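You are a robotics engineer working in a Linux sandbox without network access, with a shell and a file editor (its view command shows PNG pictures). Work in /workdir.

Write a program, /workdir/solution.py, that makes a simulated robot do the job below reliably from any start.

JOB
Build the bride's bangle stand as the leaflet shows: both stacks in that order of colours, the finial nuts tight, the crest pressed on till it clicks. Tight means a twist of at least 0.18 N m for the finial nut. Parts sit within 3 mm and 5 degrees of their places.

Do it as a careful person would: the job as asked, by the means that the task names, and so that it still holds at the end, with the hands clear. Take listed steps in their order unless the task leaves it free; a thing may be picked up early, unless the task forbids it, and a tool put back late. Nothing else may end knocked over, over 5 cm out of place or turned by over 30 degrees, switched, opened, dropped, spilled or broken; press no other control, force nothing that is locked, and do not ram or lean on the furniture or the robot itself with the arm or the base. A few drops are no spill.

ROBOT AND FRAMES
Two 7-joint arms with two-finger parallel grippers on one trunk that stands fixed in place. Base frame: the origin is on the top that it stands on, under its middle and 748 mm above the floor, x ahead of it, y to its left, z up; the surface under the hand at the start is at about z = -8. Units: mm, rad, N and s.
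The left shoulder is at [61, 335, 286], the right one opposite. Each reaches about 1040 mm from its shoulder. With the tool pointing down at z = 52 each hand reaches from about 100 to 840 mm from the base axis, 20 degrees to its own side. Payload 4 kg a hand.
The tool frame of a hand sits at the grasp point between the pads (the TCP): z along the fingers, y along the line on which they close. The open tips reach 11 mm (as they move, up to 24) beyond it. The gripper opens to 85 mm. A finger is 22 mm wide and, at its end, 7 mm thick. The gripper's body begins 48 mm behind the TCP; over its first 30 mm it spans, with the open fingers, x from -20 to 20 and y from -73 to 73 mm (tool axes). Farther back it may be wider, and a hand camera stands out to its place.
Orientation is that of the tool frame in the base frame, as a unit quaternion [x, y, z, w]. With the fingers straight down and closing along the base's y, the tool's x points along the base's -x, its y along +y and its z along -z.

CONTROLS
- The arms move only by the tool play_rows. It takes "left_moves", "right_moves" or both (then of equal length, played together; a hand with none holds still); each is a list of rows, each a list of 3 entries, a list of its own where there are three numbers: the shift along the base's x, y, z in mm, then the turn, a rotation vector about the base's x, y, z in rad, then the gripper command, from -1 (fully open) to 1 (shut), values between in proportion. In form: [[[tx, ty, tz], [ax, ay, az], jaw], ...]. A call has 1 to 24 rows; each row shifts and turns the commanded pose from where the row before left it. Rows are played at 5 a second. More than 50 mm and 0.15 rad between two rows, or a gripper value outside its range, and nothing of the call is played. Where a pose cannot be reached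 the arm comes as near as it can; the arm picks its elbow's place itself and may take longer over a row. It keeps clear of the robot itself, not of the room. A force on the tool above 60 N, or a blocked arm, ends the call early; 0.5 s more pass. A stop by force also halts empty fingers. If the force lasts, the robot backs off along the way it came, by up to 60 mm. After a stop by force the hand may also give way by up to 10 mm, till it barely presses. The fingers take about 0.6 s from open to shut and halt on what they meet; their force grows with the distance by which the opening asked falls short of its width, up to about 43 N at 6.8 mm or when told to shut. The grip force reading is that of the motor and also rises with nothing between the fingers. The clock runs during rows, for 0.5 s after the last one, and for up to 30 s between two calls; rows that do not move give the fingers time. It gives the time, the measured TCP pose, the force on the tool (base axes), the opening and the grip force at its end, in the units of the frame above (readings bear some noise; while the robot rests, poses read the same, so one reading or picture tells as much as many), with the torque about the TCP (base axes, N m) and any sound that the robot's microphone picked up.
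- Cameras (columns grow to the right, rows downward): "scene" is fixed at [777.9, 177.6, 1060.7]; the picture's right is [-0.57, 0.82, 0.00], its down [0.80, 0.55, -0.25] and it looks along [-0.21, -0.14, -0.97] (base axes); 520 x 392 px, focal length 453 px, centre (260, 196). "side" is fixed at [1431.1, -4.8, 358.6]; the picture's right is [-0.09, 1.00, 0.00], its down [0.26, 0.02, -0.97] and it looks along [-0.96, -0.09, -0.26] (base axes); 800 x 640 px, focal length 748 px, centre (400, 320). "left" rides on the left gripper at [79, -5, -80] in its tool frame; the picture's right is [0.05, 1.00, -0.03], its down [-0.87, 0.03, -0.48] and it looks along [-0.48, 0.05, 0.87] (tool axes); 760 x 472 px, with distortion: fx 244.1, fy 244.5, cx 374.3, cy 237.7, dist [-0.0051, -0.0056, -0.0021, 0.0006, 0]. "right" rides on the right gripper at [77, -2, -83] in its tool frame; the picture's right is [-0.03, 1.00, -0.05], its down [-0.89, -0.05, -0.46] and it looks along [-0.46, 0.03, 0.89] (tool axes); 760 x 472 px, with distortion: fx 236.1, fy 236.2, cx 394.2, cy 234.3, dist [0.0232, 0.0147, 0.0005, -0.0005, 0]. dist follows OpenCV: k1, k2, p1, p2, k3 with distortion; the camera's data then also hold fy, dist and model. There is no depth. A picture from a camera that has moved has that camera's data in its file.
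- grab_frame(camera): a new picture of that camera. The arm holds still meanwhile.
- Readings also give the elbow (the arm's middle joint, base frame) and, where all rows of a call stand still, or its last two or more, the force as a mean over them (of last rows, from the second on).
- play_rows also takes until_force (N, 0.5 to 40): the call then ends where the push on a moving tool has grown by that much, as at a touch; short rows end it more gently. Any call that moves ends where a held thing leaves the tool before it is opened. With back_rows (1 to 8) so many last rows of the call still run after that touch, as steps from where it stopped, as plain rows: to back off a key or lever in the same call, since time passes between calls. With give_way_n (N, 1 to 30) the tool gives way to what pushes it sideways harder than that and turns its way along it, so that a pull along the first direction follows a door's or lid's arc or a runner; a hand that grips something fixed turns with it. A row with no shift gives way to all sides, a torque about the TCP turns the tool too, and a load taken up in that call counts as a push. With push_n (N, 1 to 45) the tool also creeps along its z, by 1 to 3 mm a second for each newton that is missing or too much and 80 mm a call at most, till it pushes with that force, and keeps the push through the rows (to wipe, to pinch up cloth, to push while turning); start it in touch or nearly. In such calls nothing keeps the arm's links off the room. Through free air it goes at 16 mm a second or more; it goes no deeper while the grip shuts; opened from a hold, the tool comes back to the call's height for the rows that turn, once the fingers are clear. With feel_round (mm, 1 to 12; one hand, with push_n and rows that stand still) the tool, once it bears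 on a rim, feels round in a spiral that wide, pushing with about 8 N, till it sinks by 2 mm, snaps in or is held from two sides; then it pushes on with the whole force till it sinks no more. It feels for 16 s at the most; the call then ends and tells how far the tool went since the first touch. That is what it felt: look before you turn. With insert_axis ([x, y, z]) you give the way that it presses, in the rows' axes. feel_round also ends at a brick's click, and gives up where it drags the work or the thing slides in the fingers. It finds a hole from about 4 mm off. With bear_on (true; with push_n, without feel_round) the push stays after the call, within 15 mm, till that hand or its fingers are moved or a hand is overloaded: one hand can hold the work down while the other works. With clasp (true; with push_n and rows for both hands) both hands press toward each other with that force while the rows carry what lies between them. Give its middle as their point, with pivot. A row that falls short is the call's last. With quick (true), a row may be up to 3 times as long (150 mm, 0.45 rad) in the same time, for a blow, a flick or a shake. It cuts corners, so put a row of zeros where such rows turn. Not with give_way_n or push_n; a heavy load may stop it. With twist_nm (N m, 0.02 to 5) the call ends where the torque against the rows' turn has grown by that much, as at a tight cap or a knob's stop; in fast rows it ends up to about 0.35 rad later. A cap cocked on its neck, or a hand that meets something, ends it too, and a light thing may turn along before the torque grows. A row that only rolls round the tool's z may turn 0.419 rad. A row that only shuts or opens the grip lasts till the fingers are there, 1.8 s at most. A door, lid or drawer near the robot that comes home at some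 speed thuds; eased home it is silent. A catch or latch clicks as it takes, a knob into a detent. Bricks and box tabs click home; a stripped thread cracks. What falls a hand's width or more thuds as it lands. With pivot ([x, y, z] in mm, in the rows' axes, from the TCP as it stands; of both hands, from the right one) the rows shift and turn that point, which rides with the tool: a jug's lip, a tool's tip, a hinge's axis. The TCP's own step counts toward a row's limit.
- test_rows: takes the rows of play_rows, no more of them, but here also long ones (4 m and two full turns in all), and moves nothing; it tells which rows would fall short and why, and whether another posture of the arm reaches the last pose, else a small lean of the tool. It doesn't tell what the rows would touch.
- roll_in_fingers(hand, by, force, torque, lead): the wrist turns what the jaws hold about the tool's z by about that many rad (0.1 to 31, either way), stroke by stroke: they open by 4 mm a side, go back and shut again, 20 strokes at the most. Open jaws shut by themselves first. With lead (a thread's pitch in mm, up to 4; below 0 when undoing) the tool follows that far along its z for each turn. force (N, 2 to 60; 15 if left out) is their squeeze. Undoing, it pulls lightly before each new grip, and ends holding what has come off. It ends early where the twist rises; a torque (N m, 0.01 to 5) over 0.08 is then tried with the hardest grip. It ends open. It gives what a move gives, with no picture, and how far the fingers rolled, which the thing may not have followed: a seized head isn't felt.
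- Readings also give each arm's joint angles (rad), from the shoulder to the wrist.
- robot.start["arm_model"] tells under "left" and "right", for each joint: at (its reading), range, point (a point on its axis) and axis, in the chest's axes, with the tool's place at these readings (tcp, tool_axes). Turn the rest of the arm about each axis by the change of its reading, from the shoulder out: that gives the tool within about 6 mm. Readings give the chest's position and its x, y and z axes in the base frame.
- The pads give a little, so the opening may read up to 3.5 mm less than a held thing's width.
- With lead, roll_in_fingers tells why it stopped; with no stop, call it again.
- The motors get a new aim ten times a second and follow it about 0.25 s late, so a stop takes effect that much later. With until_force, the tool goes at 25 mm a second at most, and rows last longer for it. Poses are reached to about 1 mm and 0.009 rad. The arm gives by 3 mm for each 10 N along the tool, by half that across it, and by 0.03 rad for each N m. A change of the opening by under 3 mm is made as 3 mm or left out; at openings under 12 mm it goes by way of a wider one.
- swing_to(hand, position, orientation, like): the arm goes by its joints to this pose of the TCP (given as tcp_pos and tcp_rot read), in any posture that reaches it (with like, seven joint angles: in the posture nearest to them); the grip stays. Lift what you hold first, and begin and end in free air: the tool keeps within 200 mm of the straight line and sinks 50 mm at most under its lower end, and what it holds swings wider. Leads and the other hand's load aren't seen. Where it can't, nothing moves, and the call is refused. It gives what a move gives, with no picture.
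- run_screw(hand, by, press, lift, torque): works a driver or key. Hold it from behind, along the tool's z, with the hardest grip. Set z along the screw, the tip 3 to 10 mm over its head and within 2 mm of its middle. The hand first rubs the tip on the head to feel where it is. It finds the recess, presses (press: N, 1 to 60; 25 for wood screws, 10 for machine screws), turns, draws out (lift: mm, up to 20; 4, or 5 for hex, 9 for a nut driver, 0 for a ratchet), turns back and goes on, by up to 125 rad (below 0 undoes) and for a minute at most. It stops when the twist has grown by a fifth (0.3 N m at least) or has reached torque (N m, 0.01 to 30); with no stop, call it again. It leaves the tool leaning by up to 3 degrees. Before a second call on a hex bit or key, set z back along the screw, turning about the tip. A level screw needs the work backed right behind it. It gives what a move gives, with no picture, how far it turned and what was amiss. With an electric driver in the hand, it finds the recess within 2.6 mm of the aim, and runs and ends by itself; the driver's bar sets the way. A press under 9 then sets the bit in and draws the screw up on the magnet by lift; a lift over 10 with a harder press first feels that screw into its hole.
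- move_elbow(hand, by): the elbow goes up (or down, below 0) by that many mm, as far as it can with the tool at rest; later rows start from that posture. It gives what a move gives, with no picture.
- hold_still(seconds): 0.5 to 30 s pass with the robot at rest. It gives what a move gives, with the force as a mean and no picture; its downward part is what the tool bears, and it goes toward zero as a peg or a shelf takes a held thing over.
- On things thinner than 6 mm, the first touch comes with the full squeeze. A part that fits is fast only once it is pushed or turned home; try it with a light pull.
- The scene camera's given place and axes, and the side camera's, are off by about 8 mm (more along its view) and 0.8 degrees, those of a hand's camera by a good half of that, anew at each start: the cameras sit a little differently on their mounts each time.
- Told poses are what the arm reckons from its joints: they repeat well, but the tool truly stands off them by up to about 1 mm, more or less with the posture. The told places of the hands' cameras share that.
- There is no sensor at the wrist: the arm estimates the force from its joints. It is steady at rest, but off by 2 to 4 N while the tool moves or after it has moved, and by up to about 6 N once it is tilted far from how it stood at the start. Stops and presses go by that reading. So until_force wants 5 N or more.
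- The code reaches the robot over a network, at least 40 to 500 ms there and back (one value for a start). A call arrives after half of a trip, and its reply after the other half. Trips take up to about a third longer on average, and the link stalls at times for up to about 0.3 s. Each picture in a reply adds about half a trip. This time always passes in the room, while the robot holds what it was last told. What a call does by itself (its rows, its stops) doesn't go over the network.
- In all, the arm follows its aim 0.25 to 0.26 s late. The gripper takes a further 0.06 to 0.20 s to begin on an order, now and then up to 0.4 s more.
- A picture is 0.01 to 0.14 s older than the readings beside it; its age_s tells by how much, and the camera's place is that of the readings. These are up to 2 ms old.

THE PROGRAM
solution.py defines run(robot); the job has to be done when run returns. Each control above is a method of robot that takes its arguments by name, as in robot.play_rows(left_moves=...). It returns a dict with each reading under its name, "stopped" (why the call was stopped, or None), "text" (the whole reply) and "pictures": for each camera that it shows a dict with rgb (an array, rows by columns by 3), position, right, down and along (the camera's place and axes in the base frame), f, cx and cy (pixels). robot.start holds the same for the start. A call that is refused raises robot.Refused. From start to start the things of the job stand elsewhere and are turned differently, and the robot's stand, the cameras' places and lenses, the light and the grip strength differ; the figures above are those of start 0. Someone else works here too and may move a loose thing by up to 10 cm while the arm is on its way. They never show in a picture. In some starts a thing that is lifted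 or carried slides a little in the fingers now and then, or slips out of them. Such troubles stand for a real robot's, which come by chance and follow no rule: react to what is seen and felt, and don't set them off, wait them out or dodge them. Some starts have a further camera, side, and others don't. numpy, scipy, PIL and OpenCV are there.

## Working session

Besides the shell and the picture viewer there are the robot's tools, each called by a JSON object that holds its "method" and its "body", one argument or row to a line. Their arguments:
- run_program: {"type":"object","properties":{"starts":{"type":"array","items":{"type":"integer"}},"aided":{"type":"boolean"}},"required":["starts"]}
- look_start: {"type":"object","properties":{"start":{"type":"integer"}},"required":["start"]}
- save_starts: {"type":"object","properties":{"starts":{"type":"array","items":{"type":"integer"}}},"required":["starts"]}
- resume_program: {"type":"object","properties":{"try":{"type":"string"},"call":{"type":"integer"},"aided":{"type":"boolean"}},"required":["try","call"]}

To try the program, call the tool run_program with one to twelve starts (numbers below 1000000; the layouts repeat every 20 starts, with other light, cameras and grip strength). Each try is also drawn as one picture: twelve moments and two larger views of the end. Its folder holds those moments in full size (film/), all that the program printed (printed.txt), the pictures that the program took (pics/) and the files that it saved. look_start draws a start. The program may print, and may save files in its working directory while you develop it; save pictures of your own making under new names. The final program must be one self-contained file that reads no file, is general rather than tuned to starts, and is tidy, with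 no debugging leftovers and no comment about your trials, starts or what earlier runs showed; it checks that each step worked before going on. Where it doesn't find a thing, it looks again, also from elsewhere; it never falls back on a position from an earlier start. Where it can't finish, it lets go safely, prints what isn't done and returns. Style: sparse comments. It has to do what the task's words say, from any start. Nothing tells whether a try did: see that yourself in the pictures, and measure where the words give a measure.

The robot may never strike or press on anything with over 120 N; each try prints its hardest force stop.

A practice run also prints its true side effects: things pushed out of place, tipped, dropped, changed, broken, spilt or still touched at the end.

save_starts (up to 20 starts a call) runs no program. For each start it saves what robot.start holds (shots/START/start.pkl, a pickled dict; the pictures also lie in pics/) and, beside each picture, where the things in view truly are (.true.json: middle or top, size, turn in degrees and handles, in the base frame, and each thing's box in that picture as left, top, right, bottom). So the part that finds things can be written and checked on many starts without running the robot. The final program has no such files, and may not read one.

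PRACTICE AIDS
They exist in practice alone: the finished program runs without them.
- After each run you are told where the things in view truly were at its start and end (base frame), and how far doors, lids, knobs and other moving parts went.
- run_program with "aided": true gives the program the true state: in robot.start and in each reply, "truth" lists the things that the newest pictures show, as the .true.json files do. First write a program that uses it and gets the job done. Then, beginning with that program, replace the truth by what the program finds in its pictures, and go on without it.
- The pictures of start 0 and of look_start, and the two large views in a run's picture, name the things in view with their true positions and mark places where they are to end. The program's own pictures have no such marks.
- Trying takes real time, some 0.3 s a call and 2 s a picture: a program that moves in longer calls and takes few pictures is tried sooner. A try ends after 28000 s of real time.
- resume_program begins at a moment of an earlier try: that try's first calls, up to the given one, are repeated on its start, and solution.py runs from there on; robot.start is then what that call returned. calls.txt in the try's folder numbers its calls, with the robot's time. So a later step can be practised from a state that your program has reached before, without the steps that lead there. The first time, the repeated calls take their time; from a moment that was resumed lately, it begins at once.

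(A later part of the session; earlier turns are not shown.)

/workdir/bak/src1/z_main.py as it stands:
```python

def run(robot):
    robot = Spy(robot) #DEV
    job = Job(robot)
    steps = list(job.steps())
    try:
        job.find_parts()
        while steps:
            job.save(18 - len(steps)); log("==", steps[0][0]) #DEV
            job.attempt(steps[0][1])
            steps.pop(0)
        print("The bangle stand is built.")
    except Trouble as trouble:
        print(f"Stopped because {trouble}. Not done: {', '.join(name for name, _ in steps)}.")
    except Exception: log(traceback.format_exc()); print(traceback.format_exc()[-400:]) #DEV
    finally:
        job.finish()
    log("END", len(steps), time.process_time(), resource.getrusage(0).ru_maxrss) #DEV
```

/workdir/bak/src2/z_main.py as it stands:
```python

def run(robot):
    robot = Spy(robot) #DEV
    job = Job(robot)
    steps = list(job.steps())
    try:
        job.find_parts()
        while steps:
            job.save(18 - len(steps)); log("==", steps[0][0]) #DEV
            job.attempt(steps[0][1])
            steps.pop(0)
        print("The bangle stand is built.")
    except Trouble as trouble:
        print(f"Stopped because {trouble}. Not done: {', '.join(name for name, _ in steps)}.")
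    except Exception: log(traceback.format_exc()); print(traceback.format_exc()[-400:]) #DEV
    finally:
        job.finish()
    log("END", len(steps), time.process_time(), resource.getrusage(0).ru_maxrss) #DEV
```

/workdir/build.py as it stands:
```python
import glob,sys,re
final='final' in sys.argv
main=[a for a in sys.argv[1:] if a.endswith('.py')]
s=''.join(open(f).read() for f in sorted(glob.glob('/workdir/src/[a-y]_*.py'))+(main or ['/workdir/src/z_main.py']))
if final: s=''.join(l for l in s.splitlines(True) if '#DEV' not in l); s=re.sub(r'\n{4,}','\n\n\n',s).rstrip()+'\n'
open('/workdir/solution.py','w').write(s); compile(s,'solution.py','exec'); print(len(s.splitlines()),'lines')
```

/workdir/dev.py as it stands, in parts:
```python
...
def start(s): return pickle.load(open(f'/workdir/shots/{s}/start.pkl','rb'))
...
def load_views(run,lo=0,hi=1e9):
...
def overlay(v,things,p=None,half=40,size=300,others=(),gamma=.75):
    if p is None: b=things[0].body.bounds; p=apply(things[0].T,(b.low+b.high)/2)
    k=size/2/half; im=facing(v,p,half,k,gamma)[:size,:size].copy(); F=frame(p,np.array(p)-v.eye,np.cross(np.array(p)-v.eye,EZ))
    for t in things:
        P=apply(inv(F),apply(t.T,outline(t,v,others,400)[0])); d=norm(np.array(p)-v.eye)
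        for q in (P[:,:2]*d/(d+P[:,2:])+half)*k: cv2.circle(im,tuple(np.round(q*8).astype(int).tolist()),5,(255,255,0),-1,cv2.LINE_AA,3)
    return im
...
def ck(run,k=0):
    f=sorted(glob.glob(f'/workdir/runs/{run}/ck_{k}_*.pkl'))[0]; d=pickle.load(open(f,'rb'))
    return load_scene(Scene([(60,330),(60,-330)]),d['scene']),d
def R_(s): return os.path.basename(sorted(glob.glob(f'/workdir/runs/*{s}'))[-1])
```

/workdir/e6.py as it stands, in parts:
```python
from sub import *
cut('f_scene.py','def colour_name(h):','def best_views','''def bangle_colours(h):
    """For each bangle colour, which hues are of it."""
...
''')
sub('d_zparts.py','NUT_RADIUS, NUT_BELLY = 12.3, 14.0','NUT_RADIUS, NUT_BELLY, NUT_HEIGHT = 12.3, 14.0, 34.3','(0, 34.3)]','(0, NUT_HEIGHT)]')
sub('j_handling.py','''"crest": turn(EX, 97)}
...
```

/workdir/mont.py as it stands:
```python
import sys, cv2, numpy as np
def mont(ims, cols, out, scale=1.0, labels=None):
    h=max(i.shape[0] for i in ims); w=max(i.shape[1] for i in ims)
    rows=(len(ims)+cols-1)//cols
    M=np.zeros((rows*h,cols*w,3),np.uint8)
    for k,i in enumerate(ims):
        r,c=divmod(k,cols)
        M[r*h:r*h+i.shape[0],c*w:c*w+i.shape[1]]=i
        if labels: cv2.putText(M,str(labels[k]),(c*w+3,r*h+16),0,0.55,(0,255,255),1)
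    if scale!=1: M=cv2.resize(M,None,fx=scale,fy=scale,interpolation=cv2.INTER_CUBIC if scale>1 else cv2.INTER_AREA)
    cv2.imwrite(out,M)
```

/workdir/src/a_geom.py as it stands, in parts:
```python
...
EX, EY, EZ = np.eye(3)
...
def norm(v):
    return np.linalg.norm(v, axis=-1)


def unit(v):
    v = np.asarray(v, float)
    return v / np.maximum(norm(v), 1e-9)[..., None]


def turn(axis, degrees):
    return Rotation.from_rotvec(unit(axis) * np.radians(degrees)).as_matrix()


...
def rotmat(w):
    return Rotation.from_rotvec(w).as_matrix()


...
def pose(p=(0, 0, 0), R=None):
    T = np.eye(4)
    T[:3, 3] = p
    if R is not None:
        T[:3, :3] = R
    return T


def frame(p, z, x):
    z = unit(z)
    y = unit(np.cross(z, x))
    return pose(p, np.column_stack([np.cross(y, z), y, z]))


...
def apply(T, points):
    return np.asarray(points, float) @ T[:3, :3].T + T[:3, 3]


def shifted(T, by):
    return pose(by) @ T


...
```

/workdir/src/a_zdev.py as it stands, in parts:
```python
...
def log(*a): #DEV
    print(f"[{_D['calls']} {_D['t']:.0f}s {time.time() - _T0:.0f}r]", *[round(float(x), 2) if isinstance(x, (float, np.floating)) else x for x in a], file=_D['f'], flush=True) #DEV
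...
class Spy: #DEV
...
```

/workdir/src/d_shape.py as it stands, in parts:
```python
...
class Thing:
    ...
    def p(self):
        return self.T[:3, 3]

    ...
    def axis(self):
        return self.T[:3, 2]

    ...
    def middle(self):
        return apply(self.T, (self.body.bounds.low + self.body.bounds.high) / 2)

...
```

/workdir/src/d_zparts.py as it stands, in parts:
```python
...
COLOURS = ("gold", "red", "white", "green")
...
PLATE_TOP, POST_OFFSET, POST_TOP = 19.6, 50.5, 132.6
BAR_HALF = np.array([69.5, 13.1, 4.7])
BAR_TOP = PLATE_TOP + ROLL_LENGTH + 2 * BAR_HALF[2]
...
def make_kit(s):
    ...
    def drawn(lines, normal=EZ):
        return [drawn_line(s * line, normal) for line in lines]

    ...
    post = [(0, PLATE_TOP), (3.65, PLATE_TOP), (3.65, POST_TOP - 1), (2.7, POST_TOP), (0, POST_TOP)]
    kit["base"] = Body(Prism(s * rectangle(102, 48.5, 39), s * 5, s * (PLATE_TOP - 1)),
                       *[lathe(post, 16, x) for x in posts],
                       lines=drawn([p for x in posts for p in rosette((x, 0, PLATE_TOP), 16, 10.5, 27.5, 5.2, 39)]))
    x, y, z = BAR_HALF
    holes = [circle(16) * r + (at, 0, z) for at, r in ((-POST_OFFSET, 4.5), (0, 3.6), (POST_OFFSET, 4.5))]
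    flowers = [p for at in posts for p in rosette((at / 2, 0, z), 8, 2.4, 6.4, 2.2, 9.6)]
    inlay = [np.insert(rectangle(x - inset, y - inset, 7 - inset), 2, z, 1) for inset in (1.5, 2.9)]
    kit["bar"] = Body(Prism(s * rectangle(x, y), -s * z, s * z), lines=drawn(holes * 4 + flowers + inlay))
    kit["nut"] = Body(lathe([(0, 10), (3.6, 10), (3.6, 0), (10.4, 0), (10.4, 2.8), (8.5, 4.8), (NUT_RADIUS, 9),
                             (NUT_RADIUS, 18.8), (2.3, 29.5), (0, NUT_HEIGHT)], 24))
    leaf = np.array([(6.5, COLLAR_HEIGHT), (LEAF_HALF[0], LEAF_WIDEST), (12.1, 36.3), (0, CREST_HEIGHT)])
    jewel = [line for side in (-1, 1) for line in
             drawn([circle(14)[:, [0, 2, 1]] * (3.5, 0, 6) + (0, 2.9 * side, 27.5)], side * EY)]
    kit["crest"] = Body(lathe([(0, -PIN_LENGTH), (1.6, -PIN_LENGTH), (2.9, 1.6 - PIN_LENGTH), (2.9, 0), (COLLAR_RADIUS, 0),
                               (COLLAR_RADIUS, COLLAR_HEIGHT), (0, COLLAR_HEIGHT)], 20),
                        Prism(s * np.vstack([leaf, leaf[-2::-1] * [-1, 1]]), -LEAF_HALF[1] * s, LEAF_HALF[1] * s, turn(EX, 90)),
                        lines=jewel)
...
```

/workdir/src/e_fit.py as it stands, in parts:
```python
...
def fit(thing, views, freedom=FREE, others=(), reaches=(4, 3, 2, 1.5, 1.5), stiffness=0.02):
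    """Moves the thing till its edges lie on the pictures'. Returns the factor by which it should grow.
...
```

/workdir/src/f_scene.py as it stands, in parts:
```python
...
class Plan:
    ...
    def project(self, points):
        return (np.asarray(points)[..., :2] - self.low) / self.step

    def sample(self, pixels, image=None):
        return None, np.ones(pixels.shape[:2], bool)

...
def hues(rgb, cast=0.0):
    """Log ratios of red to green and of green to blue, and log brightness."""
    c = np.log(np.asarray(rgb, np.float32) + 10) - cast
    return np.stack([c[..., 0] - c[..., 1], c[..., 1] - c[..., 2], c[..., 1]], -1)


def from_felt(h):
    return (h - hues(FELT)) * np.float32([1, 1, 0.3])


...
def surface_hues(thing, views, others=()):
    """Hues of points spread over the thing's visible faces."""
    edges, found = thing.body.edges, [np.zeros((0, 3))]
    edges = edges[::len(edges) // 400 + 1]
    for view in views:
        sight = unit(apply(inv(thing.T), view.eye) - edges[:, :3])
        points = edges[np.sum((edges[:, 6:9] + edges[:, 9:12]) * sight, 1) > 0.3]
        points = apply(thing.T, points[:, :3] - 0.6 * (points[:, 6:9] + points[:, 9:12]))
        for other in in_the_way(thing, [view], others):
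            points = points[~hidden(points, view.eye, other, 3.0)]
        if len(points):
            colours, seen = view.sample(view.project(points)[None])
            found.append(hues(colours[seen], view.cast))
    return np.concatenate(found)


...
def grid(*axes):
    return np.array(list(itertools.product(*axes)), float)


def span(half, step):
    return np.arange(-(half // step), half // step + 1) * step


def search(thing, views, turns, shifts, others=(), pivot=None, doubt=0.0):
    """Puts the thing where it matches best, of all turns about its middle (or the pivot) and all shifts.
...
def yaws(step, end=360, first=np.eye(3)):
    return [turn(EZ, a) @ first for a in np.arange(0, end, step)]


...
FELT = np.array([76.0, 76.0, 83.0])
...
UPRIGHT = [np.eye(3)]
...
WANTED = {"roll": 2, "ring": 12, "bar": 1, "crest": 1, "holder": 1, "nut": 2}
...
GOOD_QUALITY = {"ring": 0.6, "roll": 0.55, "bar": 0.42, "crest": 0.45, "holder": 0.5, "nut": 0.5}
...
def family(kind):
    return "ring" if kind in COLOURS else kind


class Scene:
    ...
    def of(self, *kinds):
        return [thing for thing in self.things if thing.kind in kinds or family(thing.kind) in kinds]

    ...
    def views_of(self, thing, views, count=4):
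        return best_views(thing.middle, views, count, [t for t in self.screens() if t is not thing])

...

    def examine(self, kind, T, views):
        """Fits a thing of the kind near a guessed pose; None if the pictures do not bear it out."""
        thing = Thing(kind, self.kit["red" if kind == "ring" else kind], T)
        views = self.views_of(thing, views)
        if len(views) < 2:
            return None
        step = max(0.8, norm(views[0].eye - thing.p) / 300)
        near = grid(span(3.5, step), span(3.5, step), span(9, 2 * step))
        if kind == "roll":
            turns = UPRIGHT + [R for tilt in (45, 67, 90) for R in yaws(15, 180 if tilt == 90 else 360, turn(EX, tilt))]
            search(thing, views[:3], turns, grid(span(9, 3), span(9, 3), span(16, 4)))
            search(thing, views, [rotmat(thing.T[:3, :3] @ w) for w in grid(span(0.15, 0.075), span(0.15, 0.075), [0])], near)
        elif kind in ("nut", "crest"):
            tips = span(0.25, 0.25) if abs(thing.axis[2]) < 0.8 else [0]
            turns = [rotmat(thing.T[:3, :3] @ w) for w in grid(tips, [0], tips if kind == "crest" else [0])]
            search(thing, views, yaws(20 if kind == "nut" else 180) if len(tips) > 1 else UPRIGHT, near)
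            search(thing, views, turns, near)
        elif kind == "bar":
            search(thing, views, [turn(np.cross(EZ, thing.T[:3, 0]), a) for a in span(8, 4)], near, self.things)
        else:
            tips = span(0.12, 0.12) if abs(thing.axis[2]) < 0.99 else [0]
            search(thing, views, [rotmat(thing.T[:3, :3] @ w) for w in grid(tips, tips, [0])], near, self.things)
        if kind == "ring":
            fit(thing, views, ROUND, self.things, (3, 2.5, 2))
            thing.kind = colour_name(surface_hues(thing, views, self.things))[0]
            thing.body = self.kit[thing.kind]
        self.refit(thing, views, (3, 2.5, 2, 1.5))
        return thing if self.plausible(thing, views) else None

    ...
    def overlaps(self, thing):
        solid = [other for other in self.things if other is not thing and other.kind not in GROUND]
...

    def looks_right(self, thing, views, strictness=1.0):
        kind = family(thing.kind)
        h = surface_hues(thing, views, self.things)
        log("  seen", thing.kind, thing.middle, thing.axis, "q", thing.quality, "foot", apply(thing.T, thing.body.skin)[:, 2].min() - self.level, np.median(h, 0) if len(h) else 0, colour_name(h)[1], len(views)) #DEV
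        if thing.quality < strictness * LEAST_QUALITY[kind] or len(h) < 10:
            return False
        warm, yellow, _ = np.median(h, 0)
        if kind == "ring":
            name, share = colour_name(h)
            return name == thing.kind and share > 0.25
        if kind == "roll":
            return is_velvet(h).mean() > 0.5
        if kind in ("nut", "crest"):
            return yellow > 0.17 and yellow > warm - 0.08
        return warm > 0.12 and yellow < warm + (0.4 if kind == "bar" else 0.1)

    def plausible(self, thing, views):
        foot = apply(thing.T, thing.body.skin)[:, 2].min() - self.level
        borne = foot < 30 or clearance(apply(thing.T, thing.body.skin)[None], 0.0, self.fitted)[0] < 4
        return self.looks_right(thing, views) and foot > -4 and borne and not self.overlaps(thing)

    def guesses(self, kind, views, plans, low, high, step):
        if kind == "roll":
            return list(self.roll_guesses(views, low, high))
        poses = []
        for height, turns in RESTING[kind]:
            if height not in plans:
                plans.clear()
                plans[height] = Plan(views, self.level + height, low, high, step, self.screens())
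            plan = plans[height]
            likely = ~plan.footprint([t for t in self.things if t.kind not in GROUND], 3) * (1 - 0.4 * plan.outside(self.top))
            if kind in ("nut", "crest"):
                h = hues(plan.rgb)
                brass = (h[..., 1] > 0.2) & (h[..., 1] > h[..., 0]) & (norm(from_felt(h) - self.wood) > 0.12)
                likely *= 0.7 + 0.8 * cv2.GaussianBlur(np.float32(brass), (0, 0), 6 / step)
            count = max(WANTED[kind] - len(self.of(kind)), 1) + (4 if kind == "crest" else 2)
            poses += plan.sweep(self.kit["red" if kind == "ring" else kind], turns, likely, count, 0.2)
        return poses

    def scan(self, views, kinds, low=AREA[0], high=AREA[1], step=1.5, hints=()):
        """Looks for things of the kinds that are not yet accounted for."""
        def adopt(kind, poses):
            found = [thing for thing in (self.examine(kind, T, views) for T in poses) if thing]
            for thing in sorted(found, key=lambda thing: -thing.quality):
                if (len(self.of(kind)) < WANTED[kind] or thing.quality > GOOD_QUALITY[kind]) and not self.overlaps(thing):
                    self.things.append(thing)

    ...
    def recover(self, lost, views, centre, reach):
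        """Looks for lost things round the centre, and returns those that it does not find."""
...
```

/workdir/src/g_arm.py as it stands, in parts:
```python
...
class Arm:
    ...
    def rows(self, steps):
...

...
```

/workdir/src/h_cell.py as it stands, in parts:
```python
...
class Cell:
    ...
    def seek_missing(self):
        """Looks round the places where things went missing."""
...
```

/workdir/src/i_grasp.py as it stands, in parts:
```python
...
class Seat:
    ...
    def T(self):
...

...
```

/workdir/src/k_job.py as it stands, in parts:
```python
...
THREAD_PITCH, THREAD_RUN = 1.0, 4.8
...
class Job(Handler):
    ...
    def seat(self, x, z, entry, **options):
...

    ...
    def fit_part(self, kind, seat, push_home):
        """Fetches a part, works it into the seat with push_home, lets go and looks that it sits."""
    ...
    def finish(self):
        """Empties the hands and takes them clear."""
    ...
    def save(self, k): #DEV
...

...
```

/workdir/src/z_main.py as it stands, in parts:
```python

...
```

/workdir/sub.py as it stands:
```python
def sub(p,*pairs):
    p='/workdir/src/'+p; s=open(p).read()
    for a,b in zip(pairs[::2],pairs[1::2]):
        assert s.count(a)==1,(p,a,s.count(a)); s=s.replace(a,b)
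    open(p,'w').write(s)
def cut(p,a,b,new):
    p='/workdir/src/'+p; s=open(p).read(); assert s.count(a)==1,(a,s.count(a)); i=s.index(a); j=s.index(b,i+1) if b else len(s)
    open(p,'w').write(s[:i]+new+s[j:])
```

View /workdir/v/a.png

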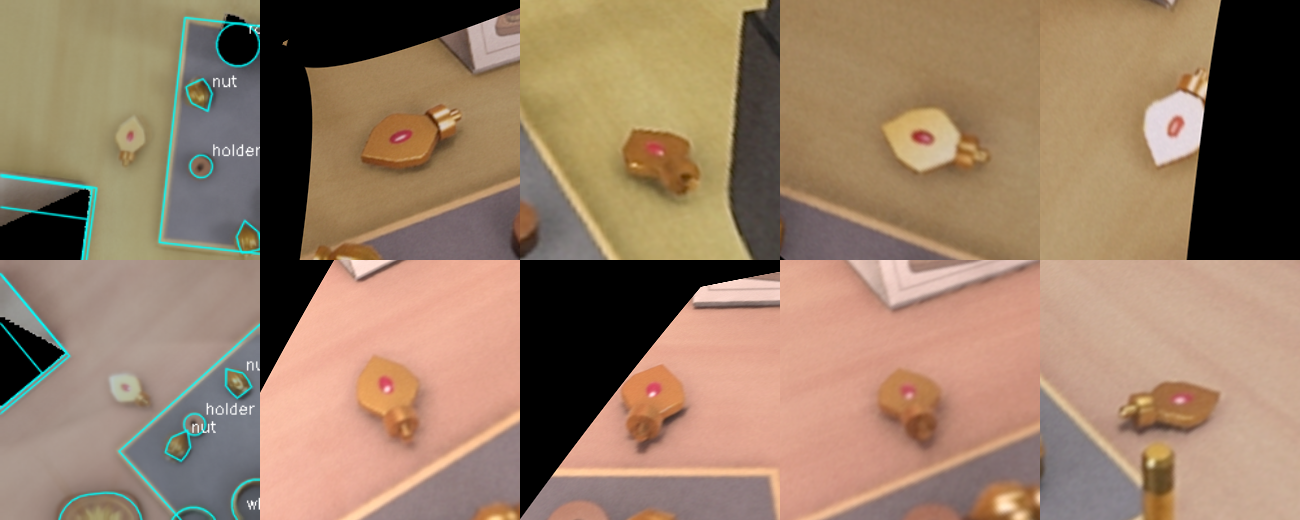

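```bash
cd /workdir && cat > e7.py <<'E'
from sub import *
sub('f_scene.py','''            count = max(WANTED''','''            if kind == "crest":
                redness = h[..., 0] - h[..., 1]
                jewel = cv2.GaussianBlur(redness, (0, 0), 2.5 / step) - ndimage.grey_opening(redness, round(15 / step))
                likely *= 1 + 1.5 * ndimage.maximum_filter(np.clip(jewel / 0.15 - 1, 0, 1), round(20 / step))
            count = max(WANTED''',
'return warm > 0.12 and yellow < warm + (0.4 if kind == "bar" else 0.1)','return warm > 0.12 and yellow < warm + (0.2 if kind == "bar" else 0.1)',
'and foot > -4 and borne','and foot > -max(4, norm(views[0].eye - thing.p) / 40) and borne',
'(4 if kind == "crest" else 2)','2')
sub('d_zparts.py','lines=drawn(holes * 4 + flowers + inlay))','''
                      lines=drawn(holes * 4 + flowers + inlay) + drawn([hole * [1, 1, -1] for hole in holes] * 2, -EZ))''','-s * z, s * z), \n','-s * z, s * z),\n')
sub('f_scene.py','''        points = apply(thing.T, points[:, :3] - 0.6 * (points[:, 6:9] + points[:, 9:12]))''',
'''        points = apply(thing.T, points[:, :3] - (2.0 if thing.kind == "bar" else 0.6) * (points[:, 6:9] + points[:, 9:12]))''')
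E
python3 e7.py && python3 build.py && cat > t20.py <<'E'
from dev import *
from dev import _D
_D['f']=open('/tmp/log','w')
for r in sys.argv[1:]:
    run=R_('start'+r); S,d=ck(run,0); V=list(load_views(run,0,d['call']).values())
    S.things=[t for t in S.things if family(t.kind) not in('crest','nut','holder','bar','ring')]; t=time.time(); S.scan(V,WANTED); print(r,[len(S.of(c)) for c in COLOURS],[f"{t.kind} {t.middle.round()} {t.axis[2]:.1f} {t.quality:.2f}" for t in S.of('crest','holder','nut','bar')],round(time.time()-t))
E
(python3 t20.py 40 41 42 43 44 > /tmp/o1 &  python3 t20.py 45 46 47 48 49 > /tmp/o2; wait; cat /tmp/o1 /tmp/o2) | sed -E 's/ +/ /g; s/\. / /g'
```

```text
2723 lines
40 [4, 4, 2, 2] ['bar [139 133 14.] 1.0 0.69', 'bar [365 298 14.] -0.0 0.61', 'crest [ 589 -314 4.] -0.3 0.57', 'holder [ 600 -269 8.] 1.0 0.75', 'nut [ 643 -312 13.] 0.2 0.62', 'nut [ 515 -178 5.] 0.0 0.60'] 17
41 [4, 4, 2, 2] ['bar [383 345 14.] 1.0 0.78', 'crest [ 343 -240 -1.] -0.1 0.63', 'holder [ 426 -212 5.] 1.0 0.73', 'nut [ 480 -132 13.] -0.0 0.61', 'nut [ 426 -292 12.] -0.1 0.58'] 18
42 [4, 4, 2, 2] ['bar [506 271 12.] 1.0 0.69', 'crest [ 324 -285 -2.] -0.1 0.73', 'holder [ 417 -302 3.] 1.0 0.61', 'nut [ 455 -295 11.] 0.0 0.54', 'nut [ 334 -446 12.] 1.0 0.48'] 15
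43 [4, 4, 2, 2] ['bar [401 466 13.] 1.0 0.75', 'crest [ 395 -131 3.] -0.2 0.59', 'holder [419 -99 4.] 1.0 0.69', 'nut [ 455 -129 11.] 0.0 0.59', 'nut [420 -15 12.] 0.2 0.47'] 15
44 [4, 4, 2, 2] ['bar [389 316 12.] 1.0 0.73', 'bar [404 318 30.] 0.1 0.49', 'crest [ 294 -271 3.] 0.1 0.68', 'holder [ 338 -295 5.] 1.0 0.66', 'nut [ 332 -206 12.] 0.0 0.66', 'nut [ 403 -325 12.] 0.0 0.56'] 15
45 [4, 4, 2, 2] ['bar [447 439 16.] 1.0 0.76', 'crest [ 389 -175 -3.] -0.2 0.42', 'holder [ 429 -128 1.] 1.0 0.63', 'nut [446 -50 9.] 1.0 0.44', 'nut [ 474 -150 9.] 1.0 0.39'] 18
46 [4, 4, 2, 2] ['bar [208 127 13.] 1.0 0.74', 'bar [360 305 20.] 0.1 0.60', 'holder [ 596 -225 7.] 1.0 0.68', 'nut [ 643 -276 11.] 0.0 0.56', 'nut [ 579 -203 13.] 0.0 0.52'] 18
47 [4, 4, 2, 2] ['bar [449 217 19.] 1.0 0.75', 'bar [467 214 33.] 0.0 0.43', 'crest [ 364 -358 9.] 0.1 0.66', 'holder [ 406 -341 11.] 1.0 0.64', 'nut [ 439 -412 18.] -0.0 0.60', 'nut [ 387 -224 11.] 0.0 0.57'] 16
48 [4, 4, 2, 2] ['bar [386 398 11.] 1.0 0.70', 'crest [ 430 -159 5.] -0.2 0.54', 'holder [ 457 -185 4.] 1.0 0.64', 'holder [ 472 -363 3.] 1.0 0.51', 'nut [ 321 -274 6.] 1.0 0.52'] 15
49 [4, 4, 2, 2] ['bar [708 201 13.] 1.0 0.77', 'bar [567 43 16.] 0.0 0.52', 'crest [193 -13 -0.] -0.1 0.64', 'holder [204 -85 9.] 1.0 0.70', 'nut [267 30 8.] -0.0 0.59', 'nut [ 154 -104 17.] 1.0 0.48'] 15
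```

```bash
cd /workdir && cat > t21.py <<'E'
from dev import *
from dev import _D
_D['f']=open('/tmp/log','w')
def faces(bar,views,s):
    out=[]
    for axis,side in itertools.product((1,2),(-1,1)):
        P=grid(span(66,4),span(.6,.3),span(.6,.3)); P[:,axis]=side; P[:,1:]*=BAR_HALF[1:]
        for v in views:
            if unit(v.eye-bar.p)@bar.T[:3,axis]*side>.35:
                c,seen=v.sample(v.project(apply(bar.T,s*P))[None]); out.append(hues(c[seen],v.cast))
    return np.concatenate(out)
for r in ('40','41','43','44','46','47','49'):
    run=R_('start'+r); S,d=ck(run,0); V=list(load_views(run,0,d['call']).values())
    S.things=[t for t in S.things if t.kind!='bar']; S.scan(V,['bar'])
    print(r,'wood',S.wood/[1,1,.3]+hues(FELT))
    for b in S.of('bar'): print('   ',b.p.round(),round(b.quality,2),np.percentile(faces(b,S.views_of(b,V),S.size),[25,50,75],axis=0).T.ravel())
    if r=='46':
        t=Thing('crest',S.kit['crest'],pose()); t.T=frame((0,0,0),[-.84,-.53,-.1],[.53,-.84,0]); t.T=shifted(t.T,[522,-264,0]-t.middle); vs=S.views_of(t,V); fit(t,vs); print(t.middle,t.T[2,:3],t.quality,S.level,[(v.n,v.rec['hand'],round(norm(v.eye-t.p))) for v in vs])
        mont([overlay(v,[t],None,45,280) for v in vs],4,'v/a.png')
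E
python3 t21.py
```

```text
40 wood [0.1  0.05 5.04]
    [139. 133.  14.] 0.69 [0.31 0.37 0.41 0.15 0.22 0.32 3.93 4.31 4.52]
    [365. 298.  14.] 0.61 [ 0.05  0.14  0.15 -0.02  0.07  0.2   4.6   4.76  4.91]
41 wood [0.07 0.36 5.04]
    [383. 345.  14.] 0.78 [0.29 0.4  0.46 0.13 0.17 0.22 3.93 4.32 4.56]
43 wood [0.18 0.13 5.19]
    [401. 466.  13.] 0.75 [0.23 0.28 0.32 0.19 0.25 0.32 4.18 4.56 4.7 ]
44 wood [0.08 0.18 5.24]
    [389. 316.  12.] 0.73 [0.22 0.26 0.31 0.04 0.08 0.16 4.07 4.45 4.72]
    [404. 318.  30.] 0.49 [0.12 0.22 0.28 0.06 0.14 0.2  4.36 4.54 4.83]
46 wood [0.16 0.09 4.91]
    [208. 127.  13.] 0.74 [0.27 0.32 0.36 0.15 0.21 0.31 3.81 4.27 4.45]
    [360. 305.  20.] 0.6 [-0.    0.12  0.21 -0.1   0.03  0.1   4.49  4.53  4.71]
[ 521.57 -264.02   -0.8 ] [-0.01  0.99 -0.12] 0.5447998480021965 -8.504077348837182 [(60, 'right', 233), (58, 'right', 270), (63, 'right', 286), (81, 'left', 367)]
47 wood [0.11 0.51 5.2 ]
    [449. 217.  19.] 0.75 [0.3  0.36 0.4  0.19 0.26 0.32 4.27 4.44 4.6 ]
    [467. 214.  33.] 0.43 [ 0.12  0.28  0.36 -0.    0.22  0.35  4.17  4.39  4.62]
49 wood [0.2  0.03 4.98]
    [708. 201.  13.] 0.77 [0.2  0.24 0.32 0.08 0.13 0.21 3.96 4.45 4.63]
    [567.  43.  16.] 0.52 [ 0.19  0.22  0.24 -0.    0.03  0.09  4.61  4.78  4.9 ]
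```

View /workdir/v/a.png

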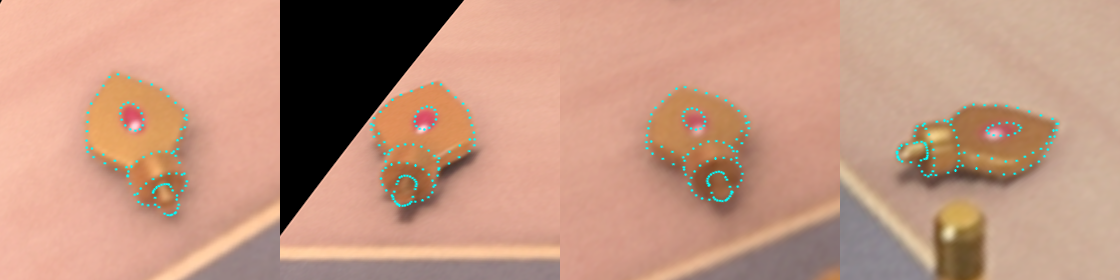

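```bash
cd /workdir && cat > e8.py <<'E'
from sub import *
cut('f_scene.py','    def examine(self','        if kind == "ring":\n            fit(','''    def foot(self, thing):
        """Height of the thing's lowest point over the table."""
        return apply(thing.T, thing.body.skin)[:, 2].min() - self.level

    def examine(self, kind, T, views):
        """Fits a thing of the kind near a guessed pose; None if the pictures do not bear it out."""
        def tipped(*spans):
            return [rotmat(thing.T[:3, :3] @ w) for w in grid(*spans)]

        def search_near(turns, others=()):
            step = max(0.8, norm(views[0].eye - thing.p) / 300)
            heights = np.arange(max(-1.0 - self.foot(thing), -9), max(-self.foot(thing), 0) + 9, 2 * step)
            search(thing, views, turns, grid(span(3.5, step), span(3.5, step), heights), others)

        thing = Thing(kind, self.kit["red" if kind == "ring" else kind], T)
        views = self.views_of(thing, views)
        if len(views) < 2:
            return None
        if kind == "roll":
            turns = UPRIGHT + [R for tilt in (45, 67, 90) for R in yaws(15, 180 if tilt == 90 else 360, turn(EX, tilt))]
            search(thing, views[:3], turns, grid(span(9, 3), span(9, 3), span(16, 4)))
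            search_near(tipped(span(0.15, 0.075), span(0.15, 0.075), [0]))
        elif kind in ("nut", "crest") and abs(thing.axis[2]) < 0.8:
            search_near(yaws(20 if kind == "nut" else 180))
            search_near(tipped(span(0.25, 0.25), [0], span(0.25, 0.25) if kind == "crest" else [0]))
        elif kind == "bar":
            search_near([turn(np.cross(EZ, thing.T[:3, 0]), a) for a in span(8, 4)], self.things)
        else:
            tips = span(0.12, 0.12) if abs(thing.axis[2]) < 0.99 else [0]
            search_near(tipped(tips, tips, [0]), self.things)
''')
sub('f_scene.py','(2.0 if thing.kind == "bar"','(4.0 if thing.kind == "bar"',
'''        return warm > 0.12 and yellow < warm + (0.2 if kind == "bar" else 0.1)''',
'''        return warm > 0.15 and yellow < warm + 0.15 and norm(from_felt(np.median(h, 0)) - self.wood) > 0.12''',
'''        foot = apply(thing.T, thing.body.skin)[:, 2].min() - self.level
''','''        foot = self.foot(thing)
''','foot > -max(4, norm(views[0].eye - thing.p) / 40)','foot > -4.5',
'''                if (len(self.of(kind)) < WANTED[kind] or thing.quality > GOOD_QUALITY[kind]) and not self.overlaps(thing):''',
'''                wanted = len(self.of(kind)) < WANTED[kind] or kind == "ring" and thing.quality > GOOD_QUALITY[kind]
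                if wanted and not self.overlaps(thing):''')
E
python3 e8.py && python3 build.py && (python3 t20.py 40 41 42 43 44 > /tmp/o1 &  python3 t20.py 45 46 47 48 49 > /tmp/o2; wait; cat /tmp/o1 /tmp/o2) | sed -E 's/ +/ /g; s/\. / /g'
```

```text
2732 lines
40 [4, 4, 2, 2] ['bar [139 133 14.] 1.0 0.69', 'crest [ 589 -314 4.] -0.3 0.57', 'holder [ 600 -269 8.] 1.0 0.75', 'nut [ 643 -312 11.] 0.0 0.61', 'nut [ 515 -178 5.] 0.0 0.60'] 16
41 [4, 4, 2, 2] ['bar [383 345 14.] 1.0 0.78', 'crest [ 343 -240 -1.] -0.1 0.63', 'holder [ 426 -212 5.] 1.0 0.73', 'nut [ 480 -132 13.] -0.0 0.61', 'nut [ 427 -292 12.] -0.0 0.57'] 17
42 [4, 4, 2, 2] ['bar [506 271 12.] 1.0 0.69', 'crest [ 324 -285 -2.] -0.1 0.73', 'holder [ 417 -302 3.] 1.0 0.61', 'nut [ 455 -295 11.] 0.0 0.53', 'nut [ 334 -446 12.] 1.0 0.48'] 15
43 [4, 4, 2, 2] ['bar [401 466 13.] 1.0 0.75', 'crest [ 395 -131 3.] -0.2 0.59', 'holder [419 -99 4.] 1.0 0.69', 'nut [ 455 -129 11.] 0.0 0.59', 'nut [420 -15 12.] 0.2 0.47'] 16
44 [4, 4, 2, 2] ['bar [389 316 12.] 1.0 0.73', 'crest [ 294 -271 3.] 0.1 0.68', 'holder [ 338 -295 5.] 1.0 0.66', 'nut [ 332 -206 12.] 0.0 0.66', 'nut [ 403 -325 12.] -0.0 0.56'] 16
45 [4, 4, 2, 2] ['bar [447 439 16.] 1.0 0.76', 'crest [ 388 -175 -2.] -0.2 0.45', 'holder [ 429 -128 1.] 1.0 0.63', 'nut [446 -50 9.] 1.0 0.44', 'nut [ 474 -150 9.] 1.0 0.39'] 17
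46 [4, 4, 2, 2] ['bar [208 127 13.] 1.0 0.74', 'crest [ 522 -264 -1.] -0.1 0.54', 'holder [ 596 -225 7.] 1.0 0.68', 'nut [ 643 -276 11.] 0.0 0.56', 'nut [ 579 -203 11.] -0.2 0.50'] 17
47 [4, 4, 2, 2] ['bar [449 217 19.] 1.0 0.75', 'crest [ 364 -358 9.] 0.1 0.66', 'holder [ 406 -341 11.] 1.0 0.64', 'nut [ 439 -412 18.] -0.0 0.60', 'nut [ 387 -224 11.] 0.0 0.57'] 16
48 [4, 4, 2, 2] ['bar [386 398 11.] 1.0 0.70', 'crest [ 430 -159 5.] -0.2 0.54', 'holder [ 457 -185 4.] 1.0 0.64', 'nut [ 474 -357 11.] 0.7 0.63', 'nut [ 321 -274 6.] 1.0 0.52'] 16
49 [4, 4, 2, 2] ['bar [708 201 13.] 1.0 0.77', 'crest [193 -13 -0.] -0.1 0.64', 'holder [204 -85 9.] 1.0 0.70', 'nut [267 30 8.] -0.0 0.59', 'nut [ 154 -104 17.] 1.0 0.48'] 16
```

```bash
cd /workdir && cat > exp/stress.py <<'E'

class Dropper:
    def __init__(self, robot):
        self.r = robot; self.start = robot.start; self.Refused = robot.Refused; self.left = 0
        self.rng = np.random.default_rng(int(robot.start['pictures']['left']['rgb'].sum()))
    def __getattr__(self, name): return getattr(self.r, name)
    def play_rows(self, **kw):
        arm = self.job.cell.active
        if arm and arm.load and len(kw) == 1 and self.left and self.rng.random() < (0.12 if arm.load.kind in COLOURS else 0.2):
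            (key, rows), = kw.items(); k = self.rng.integers(len(rows)); jaw = rows[0][2]; wide = 1 - (arm.width + 5) / 42.5
            self.left -= 1
            self.r.play_rows(**{key: (rows[:k] + [[a, b, wide] for a, b, _ in (rows[k:] + [[[0, 0, 0]] * 3] * 3)[:3]])[-24:]})
            r = self.r.play_rows(**{key: [[[0, 0, 0], [0, 0, 0], jaw]]})
            log("DROP", arm.load.kind, r[arm.name + '_tcp_pos'])
            return r
        return self.r.play_rows(**kw)

def run(robot):
    robot = Dropper(Spy(robot))
    job = robot.job = Job(robot)
    whole = job.fit_nut
    def fit_nut(x):
        if x > 0 and robot.start['pictures']['left']['rgb'].sum() % 3 == 0: return whole(x)
        job.fit_part("nut", job.seat(x, BAR_TOP + THREAD_RUN, POST_TOP - BAR_TOP - THREAD_RUN), job.set_on_thread)
    job.fit_nut = fit_nut
    steps = list(job.steps())
    try:
        while steps:
            len(steps) < 19 and job.save(18 - len(steps)); log("==", steps[0][0])
            robot.left = 1 if 'bangle' in steps[0][0] else 2
            for left in range(7, -1, -1):
                try:
                    if left < 7: job.recover()
                    job.cell.seek_missing(); steps[0][1](); break
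                except Trouble as t:
                    log("   TROUBLE", traceback.format_exc(limit=-3).replace("\n", " ")[-330:])
                    if not left: raise
            steps.pop(0)
        print("built")
    except Trouble as trouble:
        print(f"{_D['calls']} Stopped because {trouble}: {steps[0][0]}")
    except Exception: log(traceback.format_exc()); print(traceback.format_exc()[-400:])
    finally:
        job.finish()
    log("END", len(steps), time.process_time(), resource.getrusage(0).ru_maxrss)
E
python3 build.py exp/stress.py
```

```text
2760 lines
```

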